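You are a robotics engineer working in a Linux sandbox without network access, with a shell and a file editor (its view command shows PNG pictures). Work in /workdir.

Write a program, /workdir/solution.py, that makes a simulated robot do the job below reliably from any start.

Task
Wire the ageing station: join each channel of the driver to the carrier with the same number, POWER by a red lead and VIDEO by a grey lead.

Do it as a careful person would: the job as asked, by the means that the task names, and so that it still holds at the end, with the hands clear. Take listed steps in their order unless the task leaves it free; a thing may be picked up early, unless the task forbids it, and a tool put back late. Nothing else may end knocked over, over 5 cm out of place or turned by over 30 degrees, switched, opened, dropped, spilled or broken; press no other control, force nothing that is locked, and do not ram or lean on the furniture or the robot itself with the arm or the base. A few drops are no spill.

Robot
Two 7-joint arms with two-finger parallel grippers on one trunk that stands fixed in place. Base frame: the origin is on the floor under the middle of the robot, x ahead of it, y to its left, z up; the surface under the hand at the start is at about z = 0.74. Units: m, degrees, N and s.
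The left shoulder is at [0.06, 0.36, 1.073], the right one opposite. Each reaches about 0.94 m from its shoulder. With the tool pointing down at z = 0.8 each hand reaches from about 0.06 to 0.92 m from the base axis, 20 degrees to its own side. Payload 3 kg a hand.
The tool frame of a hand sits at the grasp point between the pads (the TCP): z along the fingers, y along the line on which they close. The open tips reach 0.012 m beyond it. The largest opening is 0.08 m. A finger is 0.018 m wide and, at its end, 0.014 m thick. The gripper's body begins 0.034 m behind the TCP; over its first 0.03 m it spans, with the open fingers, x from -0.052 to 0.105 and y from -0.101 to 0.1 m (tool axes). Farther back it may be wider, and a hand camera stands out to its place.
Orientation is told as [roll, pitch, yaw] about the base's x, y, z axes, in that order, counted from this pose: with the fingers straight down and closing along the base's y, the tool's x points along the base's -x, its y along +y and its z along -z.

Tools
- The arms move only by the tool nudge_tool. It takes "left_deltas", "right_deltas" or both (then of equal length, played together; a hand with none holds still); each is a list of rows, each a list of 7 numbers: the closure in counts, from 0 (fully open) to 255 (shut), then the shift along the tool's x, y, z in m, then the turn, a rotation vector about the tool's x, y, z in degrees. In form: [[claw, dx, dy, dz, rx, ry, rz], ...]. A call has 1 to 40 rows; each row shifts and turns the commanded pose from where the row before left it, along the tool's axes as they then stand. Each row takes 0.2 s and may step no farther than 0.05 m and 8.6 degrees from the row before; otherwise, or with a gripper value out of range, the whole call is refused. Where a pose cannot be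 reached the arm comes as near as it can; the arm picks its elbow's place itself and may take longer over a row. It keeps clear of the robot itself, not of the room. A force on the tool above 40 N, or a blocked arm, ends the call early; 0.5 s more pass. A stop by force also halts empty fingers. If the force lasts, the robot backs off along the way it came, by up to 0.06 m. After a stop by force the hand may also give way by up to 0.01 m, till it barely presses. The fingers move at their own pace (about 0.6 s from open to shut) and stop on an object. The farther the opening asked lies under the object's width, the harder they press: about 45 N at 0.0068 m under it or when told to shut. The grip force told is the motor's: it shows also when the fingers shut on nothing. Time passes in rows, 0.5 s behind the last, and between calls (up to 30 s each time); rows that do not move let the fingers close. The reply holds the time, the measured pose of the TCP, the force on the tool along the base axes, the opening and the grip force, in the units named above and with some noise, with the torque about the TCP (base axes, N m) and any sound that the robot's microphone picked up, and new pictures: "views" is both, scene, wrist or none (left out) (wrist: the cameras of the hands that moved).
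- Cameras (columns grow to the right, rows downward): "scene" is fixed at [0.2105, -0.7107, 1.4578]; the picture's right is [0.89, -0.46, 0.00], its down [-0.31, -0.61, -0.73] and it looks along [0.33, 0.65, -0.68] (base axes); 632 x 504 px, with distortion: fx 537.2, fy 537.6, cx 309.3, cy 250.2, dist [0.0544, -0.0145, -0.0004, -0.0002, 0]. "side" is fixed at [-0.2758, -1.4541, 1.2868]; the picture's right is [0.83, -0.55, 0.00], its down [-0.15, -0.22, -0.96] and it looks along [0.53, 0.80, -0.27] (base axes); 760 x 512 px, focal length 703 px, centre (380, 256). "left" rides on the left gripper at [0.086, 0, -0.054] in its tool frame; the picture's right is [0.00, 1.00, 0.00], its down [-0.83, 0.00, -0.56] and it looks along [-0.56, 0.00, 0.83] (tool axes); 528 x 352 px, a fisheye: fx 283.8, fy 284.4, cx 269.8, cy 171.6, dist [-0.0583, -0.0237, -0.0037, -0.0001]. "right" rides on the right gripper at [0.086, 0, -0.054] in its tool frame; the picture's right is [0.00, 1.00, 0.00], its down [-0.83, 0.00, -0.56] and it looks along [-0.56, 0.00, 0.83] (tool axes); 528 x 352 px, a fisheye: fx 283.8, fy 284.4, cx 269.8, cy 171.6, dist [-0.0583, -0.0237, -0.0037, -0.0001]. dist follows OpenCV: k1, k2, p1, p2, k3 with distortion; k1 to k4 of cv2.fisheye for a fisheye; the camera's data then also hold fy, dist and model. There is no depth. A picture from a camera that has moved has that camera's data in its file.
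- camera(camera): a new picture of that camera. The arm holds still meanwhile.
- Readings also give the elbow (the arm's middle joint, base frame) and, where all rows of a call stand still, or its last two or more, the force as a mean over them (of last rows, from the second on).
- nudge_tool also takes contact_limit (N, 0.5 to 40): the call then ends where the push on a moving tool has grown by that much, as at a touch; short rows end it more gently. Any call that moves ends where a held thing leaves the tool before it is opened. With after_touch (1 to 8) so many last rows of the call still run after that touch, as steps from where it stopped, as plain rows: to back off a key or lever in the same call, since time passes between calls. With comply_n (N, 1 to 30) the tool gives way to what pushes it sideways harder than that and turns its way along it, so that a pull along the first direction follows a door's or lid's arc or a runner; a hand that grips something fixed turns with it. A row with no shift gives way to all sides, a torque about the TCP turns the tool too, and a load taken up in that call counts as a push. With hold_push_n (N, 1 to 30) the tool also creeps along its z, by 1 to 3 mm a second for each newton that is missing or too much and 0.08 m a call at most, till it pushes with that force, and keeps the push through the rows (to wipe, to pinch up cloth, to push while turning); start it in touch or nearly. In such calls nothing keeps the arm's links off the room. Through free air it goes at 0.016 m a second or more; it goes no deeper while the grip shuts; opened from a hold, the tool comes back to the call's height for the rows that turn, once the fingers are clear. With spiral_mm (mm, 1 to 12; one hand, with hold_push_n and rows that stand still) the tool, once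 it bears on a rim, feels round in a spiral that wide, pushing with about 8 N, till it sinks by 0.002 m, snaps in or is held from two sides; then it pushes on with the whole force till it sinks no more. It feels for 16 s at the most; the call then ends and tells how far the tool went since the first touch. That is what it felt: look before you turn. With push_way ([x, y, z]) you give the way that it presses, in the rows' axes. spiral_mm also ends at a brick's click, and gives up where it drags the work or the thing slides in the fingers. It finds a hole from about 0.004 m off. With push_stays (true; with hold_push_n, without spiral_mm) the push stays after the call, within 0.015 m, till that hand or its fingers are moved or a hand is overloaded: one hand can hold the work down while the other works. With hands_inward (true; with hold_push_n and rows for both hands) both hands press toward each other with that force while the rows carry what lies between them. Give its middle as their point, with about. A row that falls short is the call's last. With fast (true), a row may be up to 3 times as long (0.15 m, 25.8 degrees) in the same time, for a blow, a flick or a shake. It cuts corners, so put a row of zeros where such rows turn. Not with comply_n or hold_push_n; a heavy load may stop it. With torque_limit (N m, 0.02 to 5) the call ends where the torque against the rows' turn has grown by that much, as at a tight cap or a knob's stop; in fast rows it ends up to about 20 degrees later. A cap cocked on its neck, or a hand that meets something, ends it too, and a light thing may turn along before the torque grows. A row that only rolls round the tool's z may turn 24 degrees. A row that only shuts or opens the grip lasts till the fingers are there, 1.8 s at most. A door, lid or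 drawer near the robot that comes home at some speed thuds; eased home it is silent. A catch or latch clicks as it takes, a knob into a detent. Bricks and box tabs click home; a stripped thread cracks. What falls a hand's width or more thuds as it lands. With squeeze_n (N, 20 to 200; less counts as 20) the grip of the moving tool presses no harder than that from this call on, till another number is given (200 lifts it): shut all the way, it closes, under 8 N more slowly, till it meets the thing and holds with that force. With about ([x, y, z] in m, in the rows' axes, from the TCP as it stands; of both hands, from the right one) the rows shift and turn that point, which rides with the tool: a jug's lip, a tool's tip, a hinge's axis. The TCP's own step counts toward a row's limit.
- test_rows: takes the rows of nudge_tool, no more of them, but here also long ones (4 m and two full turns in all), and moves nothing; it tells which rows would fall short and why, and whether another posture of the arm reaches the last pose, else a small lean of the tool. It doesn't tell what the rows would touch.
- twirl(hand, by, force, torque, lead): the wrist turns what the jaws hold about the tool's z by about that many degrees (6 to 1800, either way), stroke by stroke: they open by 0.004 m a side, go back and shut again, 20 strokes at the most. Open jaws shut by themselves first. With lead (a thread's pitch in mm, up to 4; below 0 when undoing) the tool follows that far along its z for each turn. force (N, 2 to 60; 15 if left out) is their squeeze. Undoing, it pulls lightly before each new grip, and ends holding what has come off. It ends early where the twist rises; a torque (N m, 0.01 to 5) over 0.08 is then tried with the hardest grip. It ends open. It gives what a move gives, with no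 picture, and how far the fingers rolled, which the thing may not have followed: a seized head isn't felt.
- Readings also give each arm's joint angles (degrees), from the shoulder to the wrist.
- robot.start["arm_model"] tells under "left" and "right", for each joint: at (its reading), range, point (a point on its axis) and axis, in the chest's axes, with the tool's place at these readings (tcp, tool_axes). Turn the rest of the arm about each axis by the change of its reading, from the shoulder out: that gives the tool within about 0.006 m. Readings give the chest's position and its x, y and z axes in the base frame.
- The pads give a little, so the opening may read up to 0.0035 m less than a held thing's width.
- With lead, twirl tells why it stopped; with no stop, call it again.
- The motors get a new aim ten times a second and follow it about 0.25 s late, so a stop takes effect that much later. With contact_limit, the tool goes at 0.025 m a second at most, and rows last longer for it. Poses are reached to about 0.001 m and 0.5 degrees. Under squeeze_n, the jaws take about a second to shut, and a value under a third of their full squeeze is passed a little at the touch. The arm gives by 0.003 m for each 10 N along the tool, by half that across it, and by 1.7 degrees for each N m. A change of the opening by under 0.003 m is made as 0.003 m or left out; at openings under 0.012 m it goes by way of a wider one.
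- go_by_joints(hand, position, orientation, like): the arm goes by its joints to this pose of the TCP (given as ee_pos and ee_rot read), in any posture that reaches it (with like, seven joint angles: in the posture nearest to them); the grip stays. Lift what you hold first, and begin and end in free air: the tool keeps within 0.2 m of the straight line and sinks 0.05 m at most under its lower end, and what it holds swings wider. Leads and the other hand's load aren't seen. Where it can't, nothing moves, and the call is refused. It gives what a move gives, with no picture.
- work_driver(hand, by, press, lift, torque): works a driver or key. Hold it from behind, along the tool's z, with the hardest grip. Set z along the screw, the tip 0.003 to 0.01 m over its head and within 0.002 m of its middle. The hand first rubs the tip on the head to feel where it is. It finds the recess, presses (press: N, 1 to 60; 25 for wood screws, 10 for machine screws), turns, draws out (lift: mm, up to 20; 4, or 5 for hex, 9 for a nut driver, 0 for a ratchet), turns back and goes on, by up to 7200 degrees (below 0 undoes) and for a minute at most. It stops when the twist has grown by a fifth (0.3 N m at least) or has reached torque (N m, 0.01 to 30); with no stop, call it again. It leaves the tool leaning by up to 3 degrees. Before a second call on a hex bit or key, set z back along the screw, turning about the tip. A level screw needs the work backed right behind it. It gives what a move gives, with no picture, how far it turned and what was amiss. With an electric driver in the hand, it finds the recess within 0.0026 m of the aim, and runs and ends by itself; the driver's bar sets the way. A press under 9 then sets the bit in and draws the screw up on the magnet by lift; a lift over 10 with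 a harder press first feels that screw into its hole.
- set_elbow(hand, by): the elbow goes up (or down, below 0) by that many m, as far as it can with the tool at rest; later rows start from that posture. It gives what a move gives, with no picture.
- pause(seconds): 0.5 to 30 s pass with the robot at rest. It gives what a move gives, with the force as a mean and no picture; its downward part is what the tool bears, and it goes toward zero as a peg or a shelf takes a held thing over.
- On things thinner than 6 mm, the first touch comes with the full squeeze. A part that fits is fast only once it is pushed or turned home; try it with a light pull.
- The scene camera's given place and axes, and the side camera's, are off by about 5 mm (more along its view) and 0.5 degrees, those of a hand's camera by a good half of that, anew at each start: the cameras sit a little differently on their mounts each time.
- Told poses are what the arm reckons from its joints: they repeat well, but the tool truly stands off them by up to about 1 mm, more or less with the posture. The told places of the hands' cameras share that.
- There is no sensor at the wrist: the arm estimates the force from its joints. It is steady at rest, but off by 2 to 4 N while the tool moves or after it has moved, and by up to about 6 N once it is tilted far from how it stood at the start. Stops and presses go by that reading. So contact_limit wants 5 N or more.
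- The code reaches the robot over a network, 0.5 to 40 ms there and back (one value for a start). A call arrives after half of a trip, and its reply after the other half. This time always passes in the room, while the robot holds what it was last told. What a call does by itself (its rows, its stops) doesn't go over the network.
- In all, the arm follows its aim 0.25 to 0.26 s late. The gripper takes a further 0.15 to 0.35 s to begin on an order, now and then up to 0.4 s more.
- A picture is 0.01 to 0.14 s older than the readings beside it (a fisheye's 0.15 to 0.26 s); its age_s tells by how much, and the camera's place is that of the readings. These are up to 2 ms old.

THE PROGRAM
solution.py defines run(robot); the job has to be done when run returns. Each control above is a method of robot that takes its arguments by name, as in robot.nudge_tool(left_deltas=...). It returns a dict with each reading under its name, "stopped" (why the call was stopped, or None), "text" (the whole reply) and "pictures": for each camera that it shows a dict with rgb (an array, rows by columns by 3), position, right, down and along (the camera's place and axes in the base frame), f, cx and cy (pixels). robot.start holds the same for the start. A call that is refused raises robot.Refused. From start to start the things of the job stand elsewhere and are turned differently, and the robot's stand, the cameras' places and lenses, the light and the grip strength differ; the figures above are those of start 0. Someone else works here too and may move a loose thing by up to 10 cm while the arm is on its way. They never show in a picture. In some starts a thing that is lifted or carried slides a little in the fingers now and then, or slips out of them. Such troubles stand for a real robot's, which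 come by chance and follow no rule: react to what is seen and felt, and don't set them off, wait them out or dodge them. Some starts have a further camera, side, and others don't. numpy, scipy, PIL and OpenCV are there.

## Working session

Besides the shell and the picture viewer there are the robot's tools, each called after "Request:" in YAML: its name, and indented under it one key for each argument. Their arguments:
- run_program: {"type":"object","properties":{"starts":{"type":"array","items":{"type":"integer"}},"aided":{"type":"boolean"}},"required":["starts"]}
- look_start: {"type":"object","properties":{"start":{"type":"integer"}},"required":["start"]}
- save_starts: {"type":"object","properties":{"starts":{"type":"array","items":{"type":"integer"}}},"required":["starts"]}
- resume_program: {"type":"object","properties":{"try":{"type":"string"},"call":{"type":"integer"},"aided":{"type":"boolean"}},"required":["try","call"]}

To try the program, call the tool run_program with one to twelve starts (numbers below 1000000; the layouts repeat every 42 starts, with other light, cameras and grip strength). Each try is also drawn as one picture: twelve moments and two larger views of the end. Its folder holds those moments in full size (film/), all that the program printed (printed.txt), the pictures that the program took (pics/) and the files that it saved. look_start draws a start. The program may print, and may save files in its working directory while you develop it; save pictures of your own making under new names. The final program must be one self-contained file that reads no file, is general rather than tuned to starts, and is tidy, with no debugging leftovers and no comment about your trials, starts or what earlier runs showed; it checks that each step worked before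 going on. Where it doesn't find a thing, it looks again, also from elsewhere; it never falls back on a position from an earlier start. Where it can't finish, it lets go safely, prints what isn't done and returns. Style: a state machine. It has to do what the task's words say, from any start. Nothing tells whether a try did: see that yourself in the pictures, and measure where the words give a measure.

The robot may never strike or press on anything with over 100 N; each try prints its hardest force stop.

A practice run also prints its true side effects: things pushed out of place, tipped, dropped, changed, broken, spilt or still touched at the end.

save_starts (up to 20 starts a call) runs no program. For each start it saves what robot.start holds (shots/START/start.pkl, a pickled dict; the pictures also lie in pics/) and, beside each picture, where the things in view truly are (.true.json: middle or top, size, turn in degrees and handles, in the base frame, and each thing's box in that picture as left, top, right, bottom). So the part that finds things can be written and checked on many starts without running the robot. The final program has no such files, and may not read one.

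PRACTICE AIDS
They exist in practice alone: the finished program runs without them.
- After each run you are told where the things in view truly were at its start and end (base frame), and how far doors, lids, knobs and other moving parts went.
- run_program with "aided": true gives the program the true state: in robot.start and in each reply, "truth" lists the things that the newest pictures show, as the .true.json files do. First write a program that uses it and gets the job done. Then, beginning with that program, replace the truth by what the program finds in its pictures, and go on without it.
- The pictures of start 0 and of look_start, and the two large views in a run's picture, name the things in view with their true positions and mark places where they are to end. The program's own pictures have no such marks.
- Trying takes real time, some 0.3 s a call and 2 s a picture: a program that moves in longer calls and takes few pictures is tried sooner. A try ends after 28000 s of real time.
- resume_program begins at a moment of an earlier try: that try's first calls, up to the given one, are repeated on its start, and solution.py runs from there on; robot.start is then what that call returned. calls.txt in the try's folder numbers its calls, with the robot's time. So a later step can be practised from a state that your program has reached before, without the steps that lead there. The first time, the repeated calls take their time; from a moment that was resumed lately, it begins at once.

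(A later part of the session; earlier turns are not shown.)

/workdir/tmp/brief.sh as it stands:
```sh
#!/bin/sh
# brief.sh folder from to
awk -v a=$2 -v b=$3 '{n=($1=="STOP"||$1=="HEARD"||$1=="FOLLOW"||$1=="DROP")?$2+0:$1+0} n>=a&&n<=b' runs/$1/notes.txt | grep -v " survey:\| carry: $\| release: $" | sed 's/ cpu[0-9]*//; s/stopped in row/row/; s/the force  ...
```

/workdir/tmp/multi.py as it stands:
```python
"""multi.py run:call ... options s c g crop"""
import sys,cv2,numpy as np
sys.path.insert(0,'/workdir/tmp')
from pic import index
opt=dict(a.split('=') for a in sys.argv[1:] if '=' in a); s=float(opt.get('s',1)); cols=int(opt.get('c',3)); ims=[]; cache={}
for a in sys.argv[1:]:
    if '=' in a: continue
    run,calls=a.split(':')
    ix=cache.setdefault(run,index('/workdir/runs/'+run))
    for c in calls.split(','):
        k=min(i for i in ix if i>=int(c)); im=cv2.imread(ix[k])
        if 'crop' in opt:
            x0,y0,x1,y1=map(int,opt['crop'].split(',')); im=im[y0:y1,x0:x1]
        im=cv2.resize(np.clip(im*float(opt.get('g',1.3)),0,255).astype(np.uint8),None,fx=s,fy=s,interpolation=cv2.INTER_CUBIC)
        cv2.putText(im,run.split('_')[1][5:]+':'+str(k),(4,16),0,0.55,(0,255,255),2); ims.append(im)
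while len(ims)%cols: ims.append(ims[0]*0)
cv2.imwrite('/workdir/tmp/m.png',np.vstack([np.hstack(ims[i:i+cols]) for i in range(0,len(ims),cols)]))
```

Request:
run_program:
  starts: [167,168,171,178,192,196,204,205,206,207,208]

```text
start 167: the program ran to its end; ended at 1210 s after 741 calls; force stops 0; side effects: none; picture: runs/032_start167/film.png
truly, at the start (base frame, m): red lead middle [0.484, 0.227, 0.743]; red plug middle [0.581, 0.27, 0.746], turned -79.0 degrees; red plug middle [0.59, 0.225, 0.746], turned -79.0 degrees; red lead middle [0.588, 0.057, 0.743]; red plug middle [0.692, 0.079, 0.746], turned -90.0 degrees; red plug middle [0.692, 0.033, 0.746], turned -90.0 degrees; red lead middle [0.527, -0.112, 0.743]; red plug middle [0.632, -0.1, 0.746], turned -96.0 degrees; red plug middle [0.628, -0.146, 0.746], turned -96.0 degrees; red lead middle [0.513, -0.326, 0.746]; red plug middle [0.598, -0.263, 0.746], turned -67.0 degrees; red plug middle [0.617, -0.305, 0.746], turned -66.0 degrees; grey lead middle [0.565, 0.135, 0.743]; grey plug middle [0.656, 0.193, 0.746], turned -70.0 degrees; grey plug middle [0.672, 0.15, 0.746], turned -70.0 degrees; grey lead middle [0.583, -0.032, 0.743]
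truly, at the end (base frame, m): red lead middle [0.634, 0.059, 0.762]; red plug middle [0.729, 0.144, 0.776], turned -89.0 degrees; red plug middle [0.729, -0.025, 0.776], turned -91.0 degrees; red lead middle [0.643, 0.138, 0.763]; red plug middle [0.729, 0.254, 0.776], turned -89.0 degrees; red plug middle [0.728, 0.036, 0.776], turned -92.0 degrees; red lead middle [0.633, -0.162, 0.759]; red plug middle [0.728, -0.084, 0.776], turned -92.0 degrees; red plug middle [0.729, -0.24, 0.776], turned -90.0 degrees; red lead middle [0.64, -0.25, 0.759]; red plug middle [0.728, -0.146, 0.776], turned -86.0 degrees; red plug middle [0.728, -0.349, 0.776], turned -93.0 degrees; grey lead middle [0.643, 0.115, 0.761]; grey plug middle [0.73, 0.21, 0.776], turned -90.0 degrees; grey plug middle [0.73, 0.005, 0.776], turned -91.0 degrees; grey lead middle [0.634, 0.019, 0.759]
16 of 16 plugs are home.
seated 16 {'overview': 2, 'pick': 16, 'carry': 16, 'pull_free': 2, 'tow': 2, 'let_go': 2, 'spread': 2}

start 168: the program ran to its end; ended at 1546 s after 934 calls; force stops 2, the hardest at 40 N; side effects: none; picture: runs/032_start168/film.png
truly, at the start (base frame, m): red lead middle [0.506, 0.325, 0.743]; red plug middle [0.612, 0.319, 0.746], turned -106.0 degrees; red plug middle [0.599, 0.275, 0.746], turned -106.0 degrees; red lead middle [0.413, 0.1, 0.743]; red plug middle [0.517, 0.081, 0.746], turned -113.0 degrees; red plug middle [0.499, 0.039, 0.746], turned -113.0 degrees; red lead middle [0.445, -0.173, 0.743]; red plug middle [0.528, -0.106, 0.746], turned -64.0 degrees; red plug middle [0.548, -0.149, 0.746], turned -63.0 degrees; red lead middle [0.438, -0.372, 0.744]; red plug middle [0.523, -0.303, 0.746], turned -58.0 degrees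; red plug middle [0.533, -0.342, 0.746], turned -59.0 degrees; grey lead middle [0.49, 0.156, 0.743]; grey plug middle [0.596, 0.171, 0.746], turned -95.0 degrees; grey plug middle [0.593, 0.125, 0.746], turned -95.0 degrees; grey lead middle [0.485, -0.056, 0.743]
truly, at the end (base frame, m): red lead middle [0.544, 0.144, 0.762]; red plug middle [0.629, 0.254, 0.776], turned -89.0 degrees; red plug middle [0.629, 0.035, 0.776], turned -91.0 degrees; red lead middle [0.536, 0.057, 0.758]; red plug middle [0.629, 0.144, 0.776], turned -90.0 degrees; red plug middle [0.628, -0.024, 0.776], turned -93.0 degrees; red lead middle [0.534, -0.159, 0.756]; red plug middle [0.628, -0.084, 0.776], turned -93.0 degrees; red plug middle [0.628, -0.24, 0.776], turned -92.0 degrees; red lead middle [0.553, -0.247, 0.761]; red plug middle [0.629, -0.146, 0.776], turned -88.0 degrees; red plug middle [0.629, -0.35, 0.776], turned -91.0 degrees; grey lead middle [0.541, 0.107, 0.759]; grey plug middle [0.63, 0.21, 0.776], turned -90.0 degrees; grey plug middle [0.63, 0.005, 0.776], turned -89.0 degrees; grey lead middle [0.532, -0.242, 0.758]
16 of 16 plugs are home.
seated 16 {'overview': 3, 'pick': 19, 'carry': 17, 'withdraw': 2, 'pull_free': 4, 'tow': 2, 'let_go': 4, 'spread': 2, 'slide': 2}

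start 171: the program ran to its end; ended at 1157 s after 719 calls; force stops 0; side effects: none; picture: runs/032_start171/film.png
truly, at the start (base frame, m): red lead middle [0.6, 0.155, 0.743]; red plug middle [0.678, 0.228, 0.746], turned -59.0 degrees; red plug middle [0.7, 0.187, 0.746], turned -59.0 degrees; red lead middle [0.569, 0.022, 0.743]; red plug middle [0.672, -0.002, 0.746], turned -117.0 degrees; red plug middle [0.652, -0.044, 0.746], turned -116.0 degrees; red lead middle [0.56, -0.252, 0.743]; red plug middle [0.655, -0.205, 0.746], turned -76.0 degrees; red plug middle [0.666, -0.25, 0.746], turned -76.0 degrees; red lead middle [0.562, -0.424, 0.743]; red plug middle [0.665, -0.397, 0.746], turned -88.0 degrees; red plug middle [0.666, -0.443, 0.746], turned -88.0 degrees; grey lead middle [0.524, 0.09, 0.744]; grey plug middle [0.63, 0.074, 0.746], turned -108.0 degrees; grey plug middle [0.622, 0.057, 0.746], turned -97.0 degrees; grey lead middle [0.567, -0.08, 0.743]
truly, at the end (base frame, m): red lead middle [0.643, 0.044, 0.764]; red plug middle [0.729, 0.154, 0.776], turned -90.0 degrees; red plug middle [0.729, -0.065, 0.776], turned -91.0 degrees; red lead middle [0.634, -0.256, 0.76]; red plug middle [0.729, -0.185, 0.776], turned -90.0 degrees; red plug middle [0.729, -0.34, 0.776], turned -90.0 degrees; red lead middle [0.635, -0.047, 0.76]; red plug middle [0.729, 0.044, 0.776], turned -90.0 degrees; red plug middle [0.729, -0.126, 0.776], turned -88.0 degrees; red lead middle [0.64, -0.347, 0.762]; red plug middle [0.729, -0.245, 0.776], turned -90.0 degrees; red plug middle [0.729, -0.45, 0.776], turned -91.0 degrees; grey lead middle [0.64, 0.007, 0.762]; grey plug middle [0.73, 0.11, 0.776], turned -90.0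 degrees; grey plug middle [0.73, -0.095, 0.776], turned -90.0 degrees; grey lead middle [0.633, -0.078, 0.759]
16 of 16 plugs are home.
seated 16 {'overview': 2, 'pick': 16, 'carry': 16, 'pull_free': 1, 'tow': 1, 'let_go': 1, 'spread': 1, 'feel': 1, 'withdraw': 1}

start 178: the program ran to its end; ended at 1084 s after 685 calls; force stops 0; side effects: none; picture: runs/032_start178/film.png
truly, at the start (base frame, m): red lead middle [0.442, 0.307, 0.743]; red plug middle [0.543, 0.274, 0.746], turned -121.0 degrees; red plug middle [0.519, 0.234, 0.746], turned -121.0 degrees; red lead middle [0.493, 0.098, 0.743]; red plug middle [0.598, 0.113, 0.746], turned -95.0 degrees; red plug middle [0.594, 0.067, 0.746], turned -95.0 degrees; red lead middle [0.494, -0.141, 0.743]; red plug middle [0.584, -0.085, 0.746], turned -71.0 degrees; red plug middle [0.599, -0.129, 0.746], turned -71.0 degrees; red lead middle [0.439, -0.322, 0.743]; red plug middle [0.543, -0.297, 0.746], turned -89.0 degrees; red plug middle [0.543, -0.343, 0.746], turned -89.0 degrees; grey lead middle [0.539, 0.213, 0.743]; grey plug middle [0.644, 0.244, 0.746], turned -111.0 degrees; grey plug middle [0.628, 0.201, 0.746], turned -111.0 degrees; grey lead middle [0.531, -0.009, 0.743]
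truly, at the end (base frame, m): red lead middle [0.593, 0.144, 0.763]; red plug middle [0.679, 0.254, 0.776], turned -89.0 degrees; red plug middle [0.679, 0.035, 0.776], turned -90.0 degrees; red lead middle [0.585, 0.06, 0.759]; red plug middle [0.679, 0.144, 0.776], turned -90.0 degrees; red plug middle [0.678, -0.024, 0.776], turned -93.0 degrees; red lead middle [0.583, -0.164, 0.759]; red plug middle [0.678, -0.086, 0.776], turned -87.0 degrees; red plug middle [0.679, -0.24, 0.776], turned -90.0 degrees; red lead middle [0.59, -0.247, 0.762]; red plug middle [0.678, -0.145, 0.776], turned -91.0 degrees; red plug middle [0.679, -0.35, 0.776], turned -91.0 degrees; grey lead middle [0.595, 0.098, 0.761]; grey plug middle [0.681, 0.21, 0.776], turned -90.0 degrees; grey plug middle [0.68, 0.005, 0.776], turned -90.0 degrees; grey lead middle [0.585, -0.194, 0.76]
16 of 16 plugs are home.
seated 16 {'overview': 2, 'pick': 16, 'carry': 16}

start 192: the program ran to its end; ended at 1076 s after 682 calls; force stops 0; side effects: none; picture: runs/032_start192/film.png
truly, at the start (base frame, m): red lead middle [0.53, 0.345, 0.743]; red plug middle [0.635, 0.357, 0.746], turned -96.0 degrees; red plug middle [0.63, 0.311, 0.746], turned -96.0 degrees; red lead middle [0.471, 0.163, 0.743]; red plug middle [0.574, 0.138, 0.746], turned -116.0 degrees; red plug middle [0.553, 0.096, 0.746], turned -116.0 degrees; red lead middle [0.533, -0.053, 0.743]; red plug middle [0.639, -0.045, 0.746], turned -98.0 degrees; red plug middle [0.632, -0.09, 0.746], turned -98.0 degrees; red lead middle [0.491, -0.301, 0.748]; red plug middle [0.575, -0.238, 0.746], turned -66.0 degrees; red plug middle [0.594, -0.28, 0.746], turned -66.0 degrees; grey lead middle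 [0.417, 0.224, 0.744]; grey plug middle [0.525, 0.235, 0.746], turned -95.0 degrees; grey plug middle [0.519, 0.195, 0.746], turned -97.0 degrees; grey lead middle [0.459, 0.032, 0.743]
truly, at the end (base frame, m): red lead middle [0.593, 0.194, 0.764]; red plug middle [0.679, 0.304, 0.776], turned -90.0 degrees; red plug middle [0.679, 0.085, 0.776], turned -90.0 degrees; red lead middle [0.585, 0.108, 0.758]; red plug middle [0.679, 0.194, 0.776], turned -90.0 degrees; red plug middle [0.678, 0.024, 0.776], turned -87.0 degrees; red lead middle [0.583, -0.114, 0.759]; red plug middle [0.678, -0.036, 0.776], turned -87.0 degrees; red plug middle [0.679, -0.19, 0.776], turned -90.0 degrees; red lead middle [0.589, -0.197, 0.765]; red plug middle [0.679, -0.095, 0.776], turned -91.0 degrees; red plug middle [0.679, -0.3, 0.776], turned -90.0 degrees; grey lead middle [0.59, 0.157, 0.762]; grey plug middle [0.68, 0.26, 0.776], turned -89.0 degrees; grey plug middle [0.68, 0.055, 0.776], turned -90.0 degrees; grey lead middle [0.585, -0.143, 0.761]
16 of 16 plugs are home.
seated 16 {'overview': 2, 'pick': 16, 'carry': 16}

start 196: the program ran to its end; ended at 1195 s after 728 calls; force stops 0; side effects: none; picture: runs/032_start196/film.png
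truly, at the start (base frame, m): red lead middle [0.515, 0.32, 0.744]; red plug middle [0.606, 0.371, 0.746], turned -75.0 degrees; red plug middle [0.622, 0.328, 0.746], turned -73.0 degrees; red lead middle [0.516, 0.131, 0.743]; red plug middle [0.621, 0.148, 0.746], turned -94.0 degrees; red plug middle [0.618, 0.102, 0.746], turned -94.0 degrees; red lead middle [0.486, -0.018, 0.746]; red plug middle [0.591, -0.047, 0.746], turned -111.0 degrees; red plug middle [0.565, -0.083, 0.746], turned -117.0 degrees; red lead middle [0.488, -0.271, 0.745]; red plug middle [0.585, -0.229, 0.746], turned -77.0 degrees; red plug middle [0.593, -0.274, 0.746], turned -83.0 degrees; grey lead middle [0.538, 0.289, 0.743]; grey plug middle [0.643, 0.26, 0.746], turned -119.0 degrees; grey plug middle [0.62, 0.219, 0.746], turned -115.0 degrees; grey lead middle [0.501, 0.006, 0.743]
truly, at the end (base frame, m): red lead middle [0.593, 0.194, 0.764]; red plug middle [0.679, 0.304, 0.776], turned -90.0 degrees; red plug middle [0.679, 0.085, 0.776], turned -90.0 degrees; red lead middle [0.585, -0.104, 0.761]; red plug middle [0.679, -0.035, 0.776], turned -90.0 degrees; red plug middle [0.679, -0.19, 0.776], turned -90.0 degrees; red lead middle [0.585, 0.103, 0.76]; red plug middle [0.679, 0.194, 0.776], turned -89.0 degrees; red plug middle [0.679, 0.025, 0.776], turned -89.0 degrees; red lead middle [0.591, -0.196, 0.762]; red plug middle [0.678, -0.094, 0.776], turned -92.0 degrees; red plug middle [0.679, -0.3, 0.776], turned -91.0 degrees; grey lead middle [0.59, 0.157, 0.762]; grey plug middle [0.68, 0.26, 0.776], turned -90.0 degrees; grey plug middle [0.68, 0.055, 0.776], turned -90.0 degrees; grey lead middle [0.583, 0.072, 0.759]
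16 of 16 plugs are home.
seated 16 {'overview': 2, 'pick': 16, 'carry': 16, 'pull_free': 2, 'tow': 2, 'let_go': 2, 'spread': 2}

start 204: the program ran to its end; ended at 1148 s after 718 calls; force stops 0; side effects: none; picture: runs/032_start204/film.png
truly, at the start (base frame, m): red lead middle [0.567, 0.353, 0.743]; red plug middle [0.66, 0.404, 0.746], turned -74.0 degrees; red plug middle [0.673, 0.36, 0.746], turned -74.0 degrees; red lead middle [0.452, 0.058, 0.742]; red plug middle [0.556, 0.08, 0.747], turned -91.0 degrees; red plug middle [0.555, 0.034, 0.746], turned -91.0 degrees; red lead middle [0.588, -0.024, 0.743]; red plug middle [0.69, 0.008, 0.746], turned -84.0 degrees; red plug middle [0.692, -0.037, 0.746], turned -90.0 degrees; red lead middle [0.526, -0.23, 0.744]; red plug middle [0.618, -0.175, 0.746], turned -73.0 degrees; red plug middle [0.631, -0.223, 0.746], turned -71.0 degrees; grey lead middle [0.506, 0.281, 0.743]; grey plug middle [0.613, 0.277, 0.746], turned -104.0 degrees; grey plug middle [0.602, 0.233, 0.746], turned -104.0 degrees; grey lead middle [0.56, 0.08, 0.749]
truly, at the end (base frame, m): red lead middle [0.642, 0.243, 0.771]; red plug middle [0.729, 0.354, 0.776], turned -90.0 degrees; red plug middle [0.729, 0.135, 0.776], turned -90.0 degrees; red lead middle [0.64, -0.149, 0.767]; red plug middle [0.728, -0.045, 0.776], turned -92.0 degrees; red plug middle [0.729, -0.25, 0.776], turned -90.0 degrees; red lead middle [0.634, 0.157, 0.762]; red plug middle [0.729, 0.244, 0.776], turned -89.0 degrees; red plug middle [0.729, 0.075, 0.776], turned -90.0 degrees; red lead middle [0.633, -0.067, 0.762]; red plug middle [0.729, 0.015, 0.776], turned -90.0 degrees; red plug middle [0.729, -0.14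, 0.776], turned -90.0 degrees; grey lead middle [0.639, 0.206, 0.769]; grey plug middle [0.73, 0.31, 0.776], turned -90.0 degrees; grey plug middle [0.73, 0.104, 0.776], turned -89.0 degrees; grey lead middle [0.633, 0.128, 0.764]
16 of 16 plugs are home.
seated 16 {'overview': 2, 'pick': 16, 'carry': 16, 'pull_free': 1, 'tow': 1, 'let_go': 1, 'spread': 1}

start 205: the program ran to its end; ended at 1263 s after 767 calls; force stops 5, the hardest at 40 N; side effects: none; picture: runs/032_start205/film.png
truly, at the start (base frame, m): red lead middle [0.602, 0.325, 0.743]; red plug middle [0.67, 0.407, 0.746], turned -53.0 degrees; red plug middle [0.698, 0.37, 0.746], turned -53.0 degrees; red lead middle [0.549, 0.199, 0.744]; red plug middle [0.647, 0.187, 0.746], turned -115.0 degrees; red plug middle [0.646, 0.146, 0.746], turned -107.0 degrees; red lead middle [0.549, -0.021, 0.743]; red plug middle [0.652, 0.004, 0.746], turned -89.0 degrees; red plug middle [0.653, -0.042, 0.746], turned -89.0 degrees; red lead middle [0.458, -0.184, 0.742]; red plug middle [0.563, -0.165, 0.746], turned -92.0 degrees; red plug middle [0.561, -0.211, 0.746], turned -92.0 degrees; grey lead middle [0.574, 0.249, 0.745]; grey plug middle [0.68, 0.278, 0.746], turned -83.0 degrees; grey plug middle [0.679, 0.232, 0.746], turned -86.0 degrees; grey lead middle [0.522, 0.089, 0.743]
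truly, at the end (base frame, m): red lead middle [0.643, 0.244, 0.768]; red plug middle [0.729, 0.354, 0.776], turned -90.0 degrees; red plug middle [0.729, 0.135, 0.776], turned -90.0 degrees; red lead middle [0.659, -0.02, 0.767]; red plug middle [0.728, 0.016, 0.776], turned -93.0 degrees; red plug middle [0.729, -0.14, 0.776], turned -91.0 degrees; red lead middle [0.634, 0.156, 0.759]; red plug middle [0.729, 0.244, 0.776], turned -89.0 degrees; red plug middle [0.729, 0.075, 0.775], turned -90.0 degrees; red lead middle [0.641, -0.14, 0.762]; red plug middle [0.729, -0.045, 0.776], turned -91.0 degrees; red plug middle [0.729, -0.25, 0.776], turned -91.0 degrees; grey lead middle [0.67, 0.171, 0.773]; grey plug middle [0.73, 0.309, 0.776], turned -89.0 degrees; grey plug middle [0.73, 0.105, 0.776], turned -89.0 degrees; grey lead middle [0.633, 0.125, 0.758]
16 of 16 plugs are home.
seated 16 {'overview': 2, 'pick': 16, 'carry': 16, 'pull_free': 3, 'slide': 3}

start 206: the program ran to its end; ended at 2106 s after 1076 calls; force stops 0; side effects: none; picture: runs/032_start206/film.png
truly, at the start (base frame, m): red lead middle [0.572, 0.373, 0.743]; red plug middle [0.673, 0.34, 0.746], turned -121.0 degrees; red plug middle [0.649, 0.301, 0.746], turned -121.0 degrees; red lead middle [0.486, 0.093, 0.743]; red plug middle [0.588, 0.12, 0.746], turned -88.0 degrees; red plug middle [0.59, 0.074, 0.746], turned -88.0 degrees; red lead middle [0.525, -0.076, 0.743]; red plug middle [0.629, -0.054, 0.746], turned -91.0 degrees; red plug middle [0.628, -0.101, 0.746], turned -91.0 degrees; red lead middle [0.473, -0.176, 0.743]; red plug middle [0.578, -0.164, 0.746], turned -96.0 degrees; red plug middle [0.573, -0.21, 0.746], turned -96.0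 degrees; grey lead middle [0.573, 0.184, 0.743]; grey plug middle [0.672, 0.226, 0.746], turned -79.0 degrees; grey plug middle [0.681, 0.181, 0.746], turned -79.0 degrees; grey lead middle [0.542, -0.007, 0.743]
truly, at the end (base frame, m): red lead middle [0.644, 0.189, 0.762]; red plug middle [0.729, 0.303, 0.776], turned -89.0 degrees; red plug middle [0.729, 0.085, 0.776], turned -91.0 degrees; red lead middle [0.634, 0.111, 0.761]; red plug middle [0.729, 0.194, 0.776], turned -90.0 degrees; red plug middle [0.729, 0.025, 0.776], turned -92.0 degrees; red lead middle [0.634, -0.106, 0.762]; red plug middle [0.728, -0.035, 0.776], turned -90.0 degrees; red plug middle [0.729, -0.19, 0.776], turned -91.0 degrees; red lead middle [0.64, -0.197, 0.76]; red plug middle [0.728, -0.096, 0.776], turned -88.0 degrees; red plug middle [0.728, -0.299, 0.776], turned -92.0 degrees; grey lead middle [0.643, 0.164, 0.76]; grey plug middle [0.731, 0.26, 0.776], turned -90.0 degrees; grey plug middle [0.73, 0.055, 0.776], turned -91.0 degrees; grey lead middle [0.633, 0.073, 0.761]
Not done: there is no plug in carrier 3 VIDEO.
Not done: there is no plug in driver channel 4 VIDEO.
Not done: there is no plug in carrier 4 VIDEO.
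13 of 16 plugs are home.
seated 13 {'overview': 2, 'pick': 20, 'carry': 13, 'pull_free': 15, 'slide': 6, 'let_go': 14, 'spread': 13, 'tow': 7}

start 207: the program ran to its end; ended at 1298 s after 792 calls; force stops 0; side effects: none; picture: runs/032_start207/film.png
truly, at the start (base frame, m): red lead middle [0.385, 0.144, 0.74]; red plug middle [0.487, 0.171, 0.746], turned -88.0 degrees; red plug middle [0.489, 0.125, 0.746], turned -88.0 degrees; red lead middle [0.451, 0.038, 0.743]; red plug middle [0.557, 0.03, 0.746], turned -107.0 degrees; red plug middle [0.544, -0.014, 0.746], turned -107.0 degrees; red lead middle [0.464, -0.15, 0.743]; red plug middle [0.57, -0.142, 0.746], turned -98.0 degrees; red plug middle [0.563, -0.188, 0.746], turned -98.0 degrees; red lead middle [0.44, -0.296, 0.744]; red plug middle [0.544, -0.316, 0.746], turned -112.0 degrees; red plug middle [0.526, -0.358, 0.746], turned -113.0 degrees; grey lead middle [0.546, 0.047, 0.744]; grey plug middle [0.651, 0.064, 0.746], turned -93.0 degrees; grey plug middle [0.649, 0.018, 0.746], turned -93.0 degrees; grey lead middle [0.486, -0.067, 0.743]
truly, at the end (base frame, m): red lead middle [0.585, 0.011, 0.76]; red plug middle [0.679, 0.094, 0.776], turned -90.0 degrees; red plug middle [0.678, -0.074, 0.776], turned -93.0 degrees; red lead middle [0.582, -0.214, 0.763]; red plug middle [0.678, -0.136, 0.776], turned -88.0 degrees; red plug middle [0.679, -0.29, 0.776], turned -90.0 degrees; red lead middle [0.594, 0.093, 0.761]; red plug middle [0.679, 0.204, 0.776], turned -89.0 degrees; red plug middle [0.678, -0.015, 0.776], turned -91.0 degrees; red lead middle [0.591, -0.289, 0.761]; red plug middle [0.678, -0.194, 0.775], turned -92.0 degrees;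 red plug middle [0.678, -0.4, 0.775], turned -91.0 degrees; grey lead middle [0.591, 0.054, 0.757]; grey plug middle [0.68, 0.16, 0.776], turned -90.0 degrees; grey plug middle [0.68, -0.044, 0.776], turned -92.0 degrees; grey lead middle [0.583, -0.027, 0.76]
16 of 16 plugs are home.
seated 16 {'overview': 2, 'pick': 16, 'carry': 16, 'pull_free': 4, 'tow': 3, 'let_go': 3, 'spread': 3, 'slide': 1}

start 208: the program ran to its end; ended at 1143 s after 716 calls; force stops 0; side effects: none; picture: runs/032_start208/film.png
truly, at the start (base frame, m): red lead middle [0.573, 0.238, 0.744]; red plug middle [0.672, 0.278, 0.746], turned -81.0 degrees; red plug middle [0.679, 0.231, 0.746], turned -81.0 degrees; red lead middle [0.61, 0.072, 0.743]; red plug middle [0.709, 0.11, 0.746], turned -82.0 degrees; red plug middle [0.715, 0.065, 0.746], turned -82.0 degrees; red lead middle [0.642, -0.099, 0.743]; red plug middle [0.748, -0.1, 0.746], turned -103.0 degrees; red plug middle [0.738, -0.145, 0.746], turned -103.0 degrees; red lead middle [0.524, -0.268, 0.743]; red plug middle [0.63, -0.28, 0.746], turned -109.0 degrees; red plug middle [0.614, -0.324, 0.746], turned -109.0 degrees; grey lead middle [0.638, 0.203, 0.743]; grey plug middle [0.746, 0.21, 0.746], turned -96.0 degrees; grey plug middle [0.738, 0.165, 0.746], turned -99.0 degrees; grey lead middle [0.62, 0.002, 0.743]
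truly, at the end (base frame, m): red lead middle [0.693, 0.144, 0.766]; red plug middle [0.779, 0.254, 0.776], turned -90.0 degrees; red plug middle [0.779, 0.035, 0.776], turned -91.0 degrees; red lead middle [0.688, 0.069, 0.76]; red plug middle [0.779, 0.144, 0.776], turned -90.0 degrees; red plug middle [0.779, -0.025, 0.776], turned -90.0 degrees; red lead middle [0.683, -0.161, 0.76]; red plug middle [0.778, -0.085, 0.776], turned -91.0 degrees; red plug middle [0.779, -0.24, 0.776], turned -90.0 degrees; red lead middle [0.69, -0.247, 0.763]; red plug middle [0.778, -0.145, 0.776], turned -90.0 degrees; red plug middle [0.779, -0.35, 0.776], turned -91.0 degrees; grey lead middle [0.691, 0.1, 0.763]; grey plug middle [0.78, 0.209, 0.776], turned -89.0 degrees; grey plug middle [0.78, 0.005, 0.776], turned -90.0 degrees; grey lead middle [0.683, 0.02, 0.759]
16 of 16 plugs are home.
seated 16 {'overview': 2, 'pick': 16, 'carry': 16, 'feel': 1, 'pull_free': 1, 'slide': 1}
```

```bash
cd /workdir; grep -n "release" runs/032_start206/notes.txt | tail -2; sh tmp/brief.sh 032_start206 540 1076 190 | grep -v "let_go\|spread\|rise"
```

```text
156:593-595 t984 cpu0 release: 
183:678-680 t1134 cpu0 release: 
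540-544 t912 pick:  w11.2 held (1.8,0.0,-8.8 y0.0 p-0.1 r-0.0)
546-548 t923 line_up: -9.5:1 -6.4:2 -2.9:1 off [0.9 1.2]
549-555 t928 push: -1.7:0 0.1:2 2.2:5 3.6:9 4.1:10 5.6:11 7.5:11 off [ 0.2 -0.1] SNAP
556-557 t930 bed_in: 9.1:13 9.1:21 off [ 0.4 -0.1]
562-561 t939 choose: right r(-114,-34,6.5 y0 p0 r0 m0.75) -> D3r
571-573 t956 approach: r(-106,-39,6.2 y46 p-2 r-5 m0.80) grasp (-108.3,-40.9,14.0 y46.0 p0.0 r0.0) o22 c0.0 s0
574-578 t964 pick:  w11.2 held (2.4,0.0,-7.6 y-0.0 p0.2 r-0.1)
580-582 t974 line_up: -9.7:1 -6.0:2 -4.1:3 off [0.3 0.1]
583-590 t980 push: -2.7:1 -0.6:1 1.2:5 2.3:8 3.2:11 4.7:13 6.5:12 8.2:14 off [-0.   0.2] SNAP
591-592 t982 bed_in: 8.3:20 8.3:28 off [-0.   0.2]
597-596 t990 choose: right g(-54,-298,15.6 y179 p19 r-2 m0.44) -> C3g
606-608 t1010 approach: g(-55,-297,15.9 y179 p23 r1 m0.54) no grasp
609-612 t1018 pull_free: g(-55,-297,15.9 y179 p23 r1 m0.54) grasp (-57.9,-297.6,31.7 y0.0 p0.0 r0.0) o4 c5.0 s0 shift [ 22. -39.]
613-621 t1033 slide: 
632-631 t1049 choose: right g(-84,-317,8.3 y-18 p-3 r-16 m0.70) -> D3g
632-634 t1059 approach: g(-83,-316,7.6 y-18 p-2 r-5 m0.75) no grasp
635-638 t1067 pull_free: g(-83,-316,7.6 y-18 p-2 r-5 m0.75) grasp (-111.4,-307.8,12.5 y-18.3 p0.0 r0.0) o16 c0.2 s0 shift [-67.  44.]
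639-641 t1074 tow:  w4.9
655-657 t1103 approach: g(-45,-130,7.8 y4 p0 r2 m0.66) grasp (-53.0,-130.4,15.4 y4.7 p-7.0 r-3.0) o21 c2.7 s0
658-662 t1113 pick:  w15.0 held (6.5,0.0,-10.6 y0.0 p6.8 r1.7)
664-666 t1123 line_up: -9.8:2 -6.0:4 -2.9:3 off [0.  0.2]
667-676 t1130 push: -1.1:2 1.0:3 1.5:6 2.5:8 5.1:8 5.8:12 6.4:18 6.9:21 8.1:26 11.3:19 off [0.3 0.1] SNAP
677-677 t1131 bed_in: 11.5:25 off [0.3 0.1]
682-681 t1140 choose: right g(-56,-305,9.8 y165 p0 r3 m0.47) -> C3g
692-694 t1159 approach: g(-87,-272,8.6 y-130 p4 r1 m0.72) no grasp
695-698 t1168 pull_free: g(-87,-272,8.6 y-130 p4 r1 m0.72) grasp (-91.7,-199.6,12.5 y-18.6 p0.0 r0.0) o16 c4.1 s0 shift [-3. 45.]
699-701 t1174 tow:  w2.1
715-717 t1204 approach: g(-89,-220,9.0 y-133 p4 r24 m0.68) grasp (-88.4,-218.4,16.8 y-117.8 p0.0 r3.0) o32 c3.3 s-0
718-722 t1216 pick:  w11.2 FAILED at (-88.2,-218.6,16.8 y-117.7 p0.4 r3.3)
738-740 t1250 approach: g(-88,-221,9.6 y-134 p3 r27 m0.67) grasp (-87.7,-219.5,15.9 y-118.4 p0.0 r3.0) o32 c3.0 s-0
741-745 t1262 pick:  w11.5 FAILED at (-87.6,-220.1,16.4 y-118.5 p0.0 r3.2)
759-761 t1290 approach: g(-89,-225,9.0 y-136 p4 r24 m0.66) no grasp
762-765 t1297 pull_free: g(-89,-225,9.0 y-136 p4 r24 m0.66) grasp (-68.8,-205.0,12.5 y23.8 p0.0 r0.0) o23 c2.2 s0 shift [-14.  26.]
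766-768 t1302 tow:  w3.8
783-785 t1345 approach: g(-108,-187,9.4 y-147 p2 r17 m0.61) no grasp
     STOP 789 row 8: contact
786-789 t1364 pull_free: g(-108,-187,9.4 y-147 p2 r17 m0.61) grasp (-116.1,-192.7,24.0 y0.0 p0.0 r0.0) o4 c6.5 s0 shift [29. -6.]
800-802 t1402 approach: g(-108,-187,10.1 y-147 p1 r21 m0.58) no grasp
     STOP 806 row 9: contact
803-806 t1431 pull_free: g(-108,-187,10.1 y-147 p1 r21 m0.58) grasp (-105.5,-176.4,26.9 y0.0 p0.0 r0.0) o4 c10.3 s-3 shift [29. -6.]
817-819 t1478 approach: g(-108,-187,10.1 y-147 p1 r20 m0.59) no grasp
820-823 t1506 pull_free: g(-108,-187,10.1 y-147 p1 r20 m0.59) grasp (-83.9,-174.9,13.9 y35.3 p-8.0 r0.0) o12 c7.3 s-5 shift [-7. 29.]
824-826 t1512 tow:  w5.3
840-842 t1563 approach: g(-102,-154,10.1 y-148 p0 r19 m0.58) no grasp
843-846 t1585 pull_free: g(-102,-154,10.1 y-148 p0 r19 m0.58) grasp (-102.8,-154.7,26.4 y0.0 p0.0 r0.0) o4 c6.4 s-6 shift [ 16. -25.]
847-852 t1594 slide: 
863-865 t1627 approach: g(-101,-156,9.7 y-154 p0 r12 m0.56) no grasp
866-869 t1644 pull_free: g(-101,-156,9.7 y-154 p0 r12 m0.56) grasp (-101.2,-156.4,24.0 y0.0 p0.0 r0.0) o4 c13.0 s-6 shift [ 26. -54.]
     STOP 873 row 4: contact
870-873 t1650 slide: 
884-886 t1680 approach: g(-97,-161,9.4 y-158 p0 r9 m0.53) no grasp
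887-890 t1696 pull_free: g(-97,-161,9.4 y-158 p0 r9 m0.53) grasp (-150.9,-133.1,14.0 y-36.3 p0.0 r0.0) o16 c22.0 s-12 shift [-20. -22.]
891-893 t1702 tow:  w2.4
907-909 t1741 approach: g(-107,-172,10.2 y-146 p0 r21 m0.54) no grasp
910-913 t1762 pull_free: g(-107,-172,10.2 y-146 p0 r21 m0.54) grasp (-115.0,-177.8,26.3 y0.0 p0.0 r0.0) o4 c6.5 s0 shift [ 27. -13.]
914-919 t1771 slide: 
930-932 t1803 approach: g(-99,-175,10.6 y-140 p0 r23 m0.52) no grasp
933-936 t1818 pull_free: g(-99,-175,10.6 y-140 p0 r23 m0.52) grasp (-94.2,-182.2,26.9 y0.0 p0.0 r0.0) o4 c8.0 s0 shift [ 36. -26.]
937-945 t1832 slide: 
956-958 t1863 approach: g(-93,-175,10.5 y-143 p1 r22 m0.50) no grasp
959-962 t1878 pull_free: g(-93,-175,10.5 y-143 p1 r22 m0.50) grasp (-157.1,-141.5,12.5 y-26.5 p0.0 r0.0) o16 c14.5 s-13 shift [-30.  -1.]
     STOP 965 row 8: contact
963-965 t1884 tow:  w2.8
979-981 t1913 approach: g(-96,-177,10.4 y-122 p-3 r10 m0.46) grasp (-95.9,-175.1,16.7 y-114.1 p0.0 r3.0) o29 c1.9 s-4
982-986 t1921 pick:  w11.2 FAILED at (-95.0,-175.5,16.9 y-113.9 p-0.2 r2.9)
1002-1004 t1958 approach: g(-95,-176,10.9 y-125 p-3 r14 m0.49) grasp (-95.3,-175.1,17.1 y-109.7 p0.0 r3.0) o32 c3.4 s-4
1005-1009 t1968 pick:  w11.2 FAILED at (-95.4,-175.1,17.8 y-109.8 p0.0 r3.1)
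1023-1025 t1995 approach: g(-96,-178,10.8 y-125 p0 r28 m0.52) no grasp
1026-1029 t2004 pull_free: g(-96,-178,10.8 y-125 p0 r28 m0.52) grasp (-182.5,-120.8,12.5 y37.8 p0.0 r0.0) o32 c9.2 s14 shift [-6. 29.]
     STOP 1030 row 6: contact
1030-1030 t2006 tow:  w32.2
1041-1043 t2033 approach: g(-96,-179,11.0 y-129 p-2 r15 m0.53) grasp (-96.0,-177.3,17.2 y-113.9 p0.0 r3.0) o32 c3.0 s-0
1044-1048 t2042 pick:  w11.2 FAILED at (-95.6,-177.2,16.6 y-113.9 p0.3 r2.8)
1064-1066 t2080 approach: g(-98,-180,11.0 y-129 p-2 r14 m0.52) grasp (-97.9,-179.0,17.3 y-113.7 p-0.0 r3.0) o32 c3.0 s-0
1067-1071 t2092 pick:  w11.2 FAILED at (-97.6,-179.4,17.3 y-113.6 p-0.2 r3.0)
1076-1075 t2102 choose: 
1076-1076 t2106 finish: 
```

```bash
cd /workdir; sh tmp/brief.sh 032_start206 200 540 150 | grep "choose\|pull_free\|HEARD\|STOP\|FAILED"; python3 tmp/multi.py 032_start206:77,599,608,634,694,717,740,802,1066 c=3 s=1.2
```

```text
202-202 t362 choose: left r(-94,320,6.3 y-31 p0 r2 m0.76) -> D1r
237-236 t421 choose: left r(-71,359,6.4 y-31 p-1 r1 m0.76) -> C1r
271-270 t473 choose: left g(-73,245,7.5 y10 p-1 r-13 m0.56) -> C1g
307-306 t525 choose: left g(-64,199,8.0 y10 p-3 r30 m0.66) -> D1g
343-342 t580 choose: left r(-153,93,6.5 y2 p-1 r-6 m0.74) -> D2r
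352-351 t589 choose: 
383-384 t653 choose: left r(-153,93,6.4 y2 p-1 r-2 m0.70) -> D2r
419-418 t711 choose: left r(-155,139,6.6 y1 p-1 r-3 m0.77) -> C2r
453-452 t767 choose: left g(-104,53,7.6 y10 p-2 r-10 m0.61) -> C2g
491-490 t828 choose: left g(-95,8,7.1 y10 p-1 r-8 m0.68) -> D2g
527-527 t886 choose: right r(-115,-80,6.7 y-1 p-1 r-4 m0.75) -> C3r
```

View /workdir/tmp/m.png

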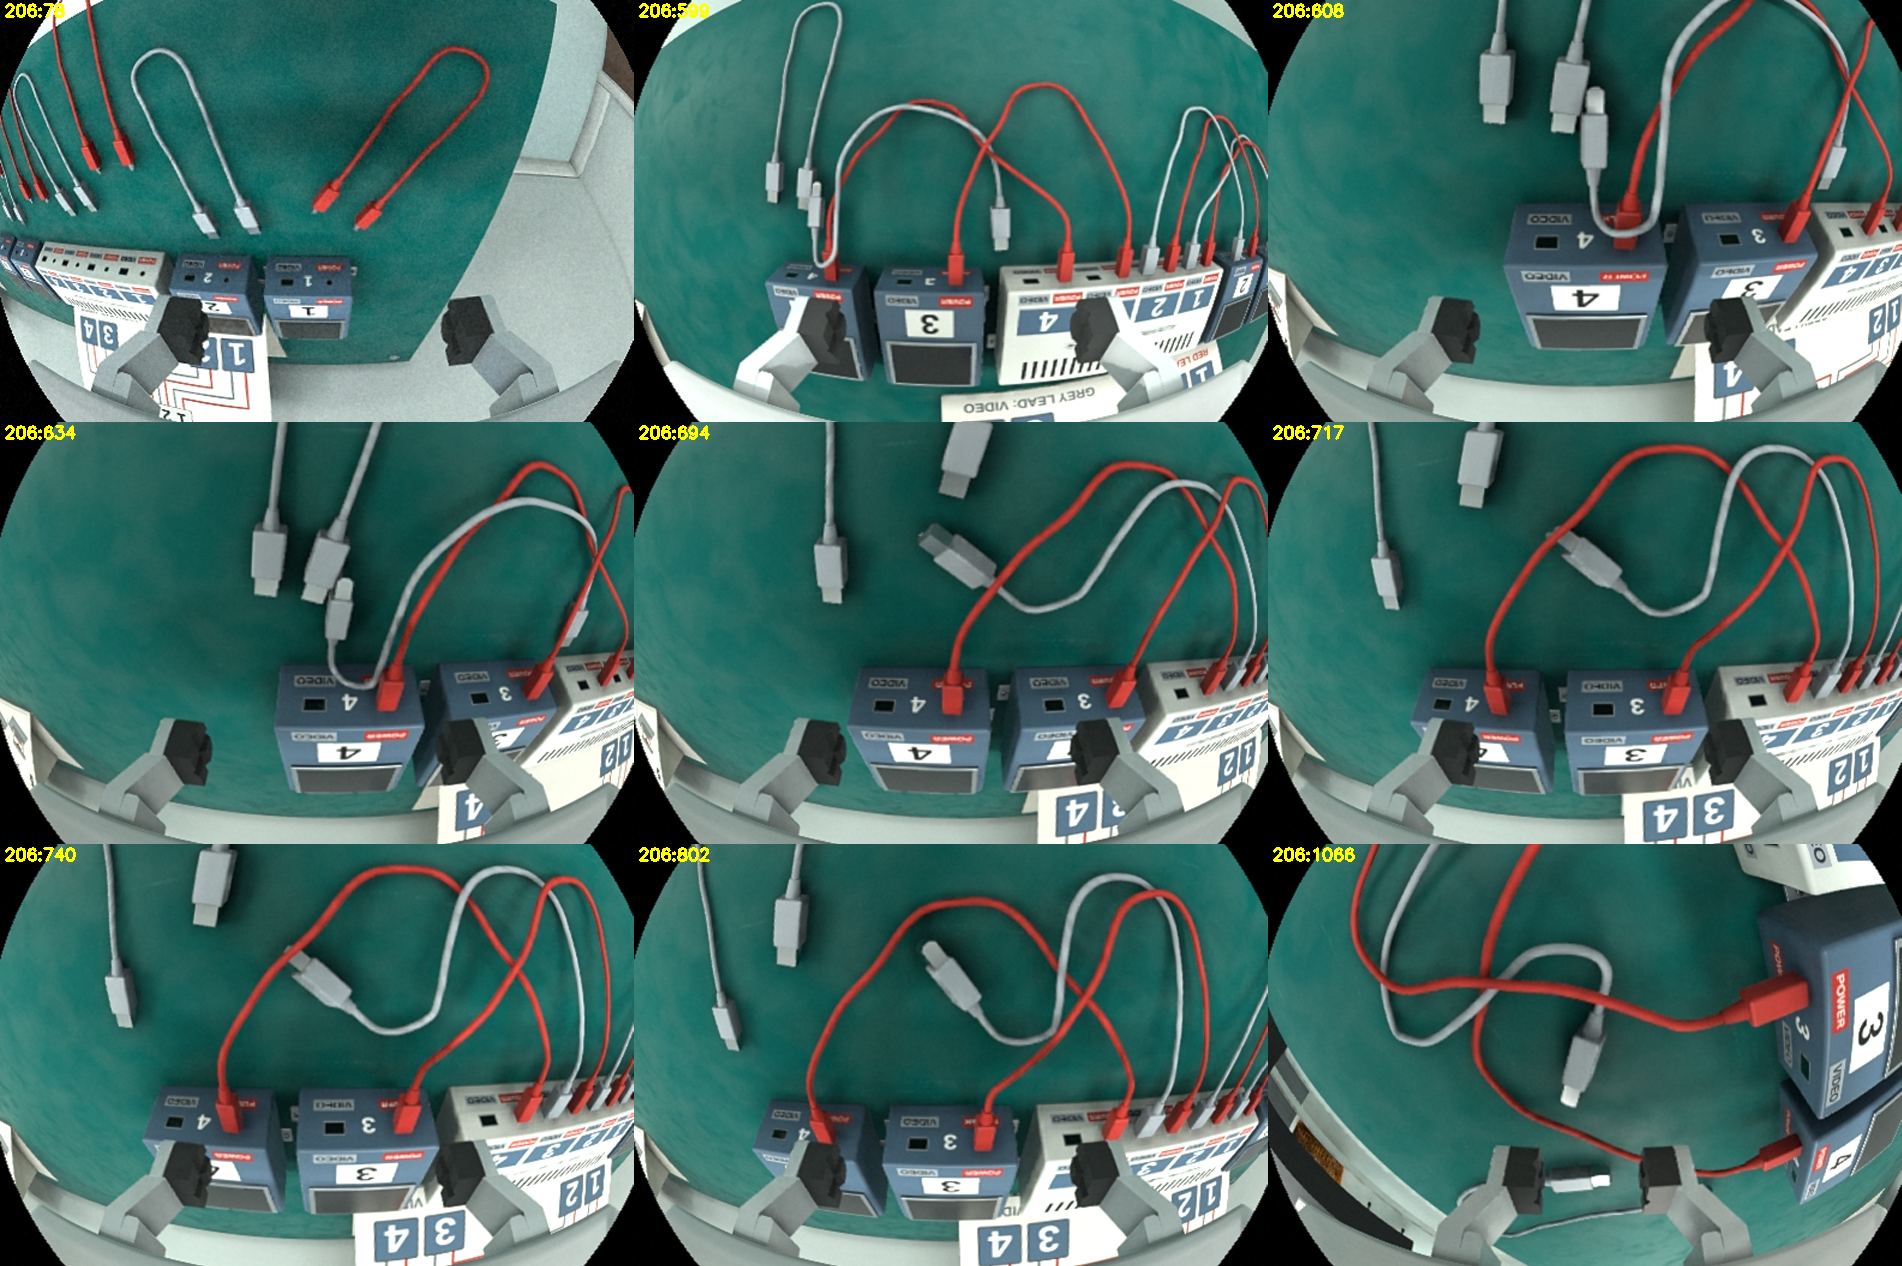

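```bash
cd /workdir; sh tmp/brief.sh 032_start206 60 200 150 | grep "choose\|pull_free\|HEARD\|STOP\|FAILED\|approach"; grep overview runs/032_start206/notes.txt | head -1 | cut -c1-700; python3 tmp/multi.py 032_start206:85,94,126,129,162,197 c=3 s=1.2
```

```text
82-82 t122 choose: right r(-165,-143,5.7 y-5 p0 r6 m0.77) -> D4r
92-94 t146 approach: r(-165,-143,6.1 y-4 p-1 r8 m0.82) grasp (-167.2,-143.3,17.0 y-4.7 p0.0 r0.0) o22 c2.0 s0
120-119 t184 choose: right r(-169,-190,7.0 y-6 p-1 r2 m0.79) -> C4r
129-131 t216 approach: r(-152,-157,6.7 y-38 p0 r1 m0.83) no grasp
132-135 t233 pull_free: r(-152,-157,6.7 y-38 p0 r1 m0.83) grasp (-152.0,-157.3,24.0 y-25.0 p0.0 r0.0) o4 c6.6 s0 shift [-42. -16.]
155-157 t278 approach: r(-158,-154,5.9 y-47 p-1 r-10 m0.77) grasp (-158.8,-154.9,17.0 y-47.6 p0.0 r0.0) o22 c1.8 s0
158-164 t289 pick:  w12.9 FAILED at (-158.7,-154.3,16.7 y-47.6 p0.0 r0.1)
178-180 t322 approach: r(-156,-152,6.2 y-50 p-1 r-11 m0.80) grasp (-159.6,-152.2,14.0 y-50.4 p0.0 r0.0) o22 c0.6 s0
51-81 t93 cpu24 overview: 16+0 r(-71,359,6.1 y-30 p0 r-4 m0.74) r(-94,320,6.3 y-31 p0 r2 m0.76) g(-73,245,7.4 y10 p-2 r-9 m0.60) g(-64,199,7.2 y10 p-1 r2 m0.61) r(-155,139,6.5 y1 p-1 r-4 m0.74) r(-153,93,6.5 y2 p-2 r-1 m0.72) g(-104,53,7.3 y10 p-1 r5 m0.53) g(-96,8,7.3 y10 p-1 r-1 m0.56) r(-114,-35,6.5 y0 p-1 r-4 m0.72) r(-115,-81,6.4 y0 p-1 r2 m0.73) r(-165,-143,5.7 y-5 p0 r6 m0.77) g(-71,-151,7.3 y-6 p-2 r-7 m0.57) r(-169,-190,6.4 y-6 p0 r-1 m0.78) g(-76,-197,7.4 y-6 p-1 r-5 m0.58) g(-82,-300,7.6 y-9 p-1 r0 m0.57) g(-89,-346,8.2 y-9 p-2 r-6 m0.62)
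```

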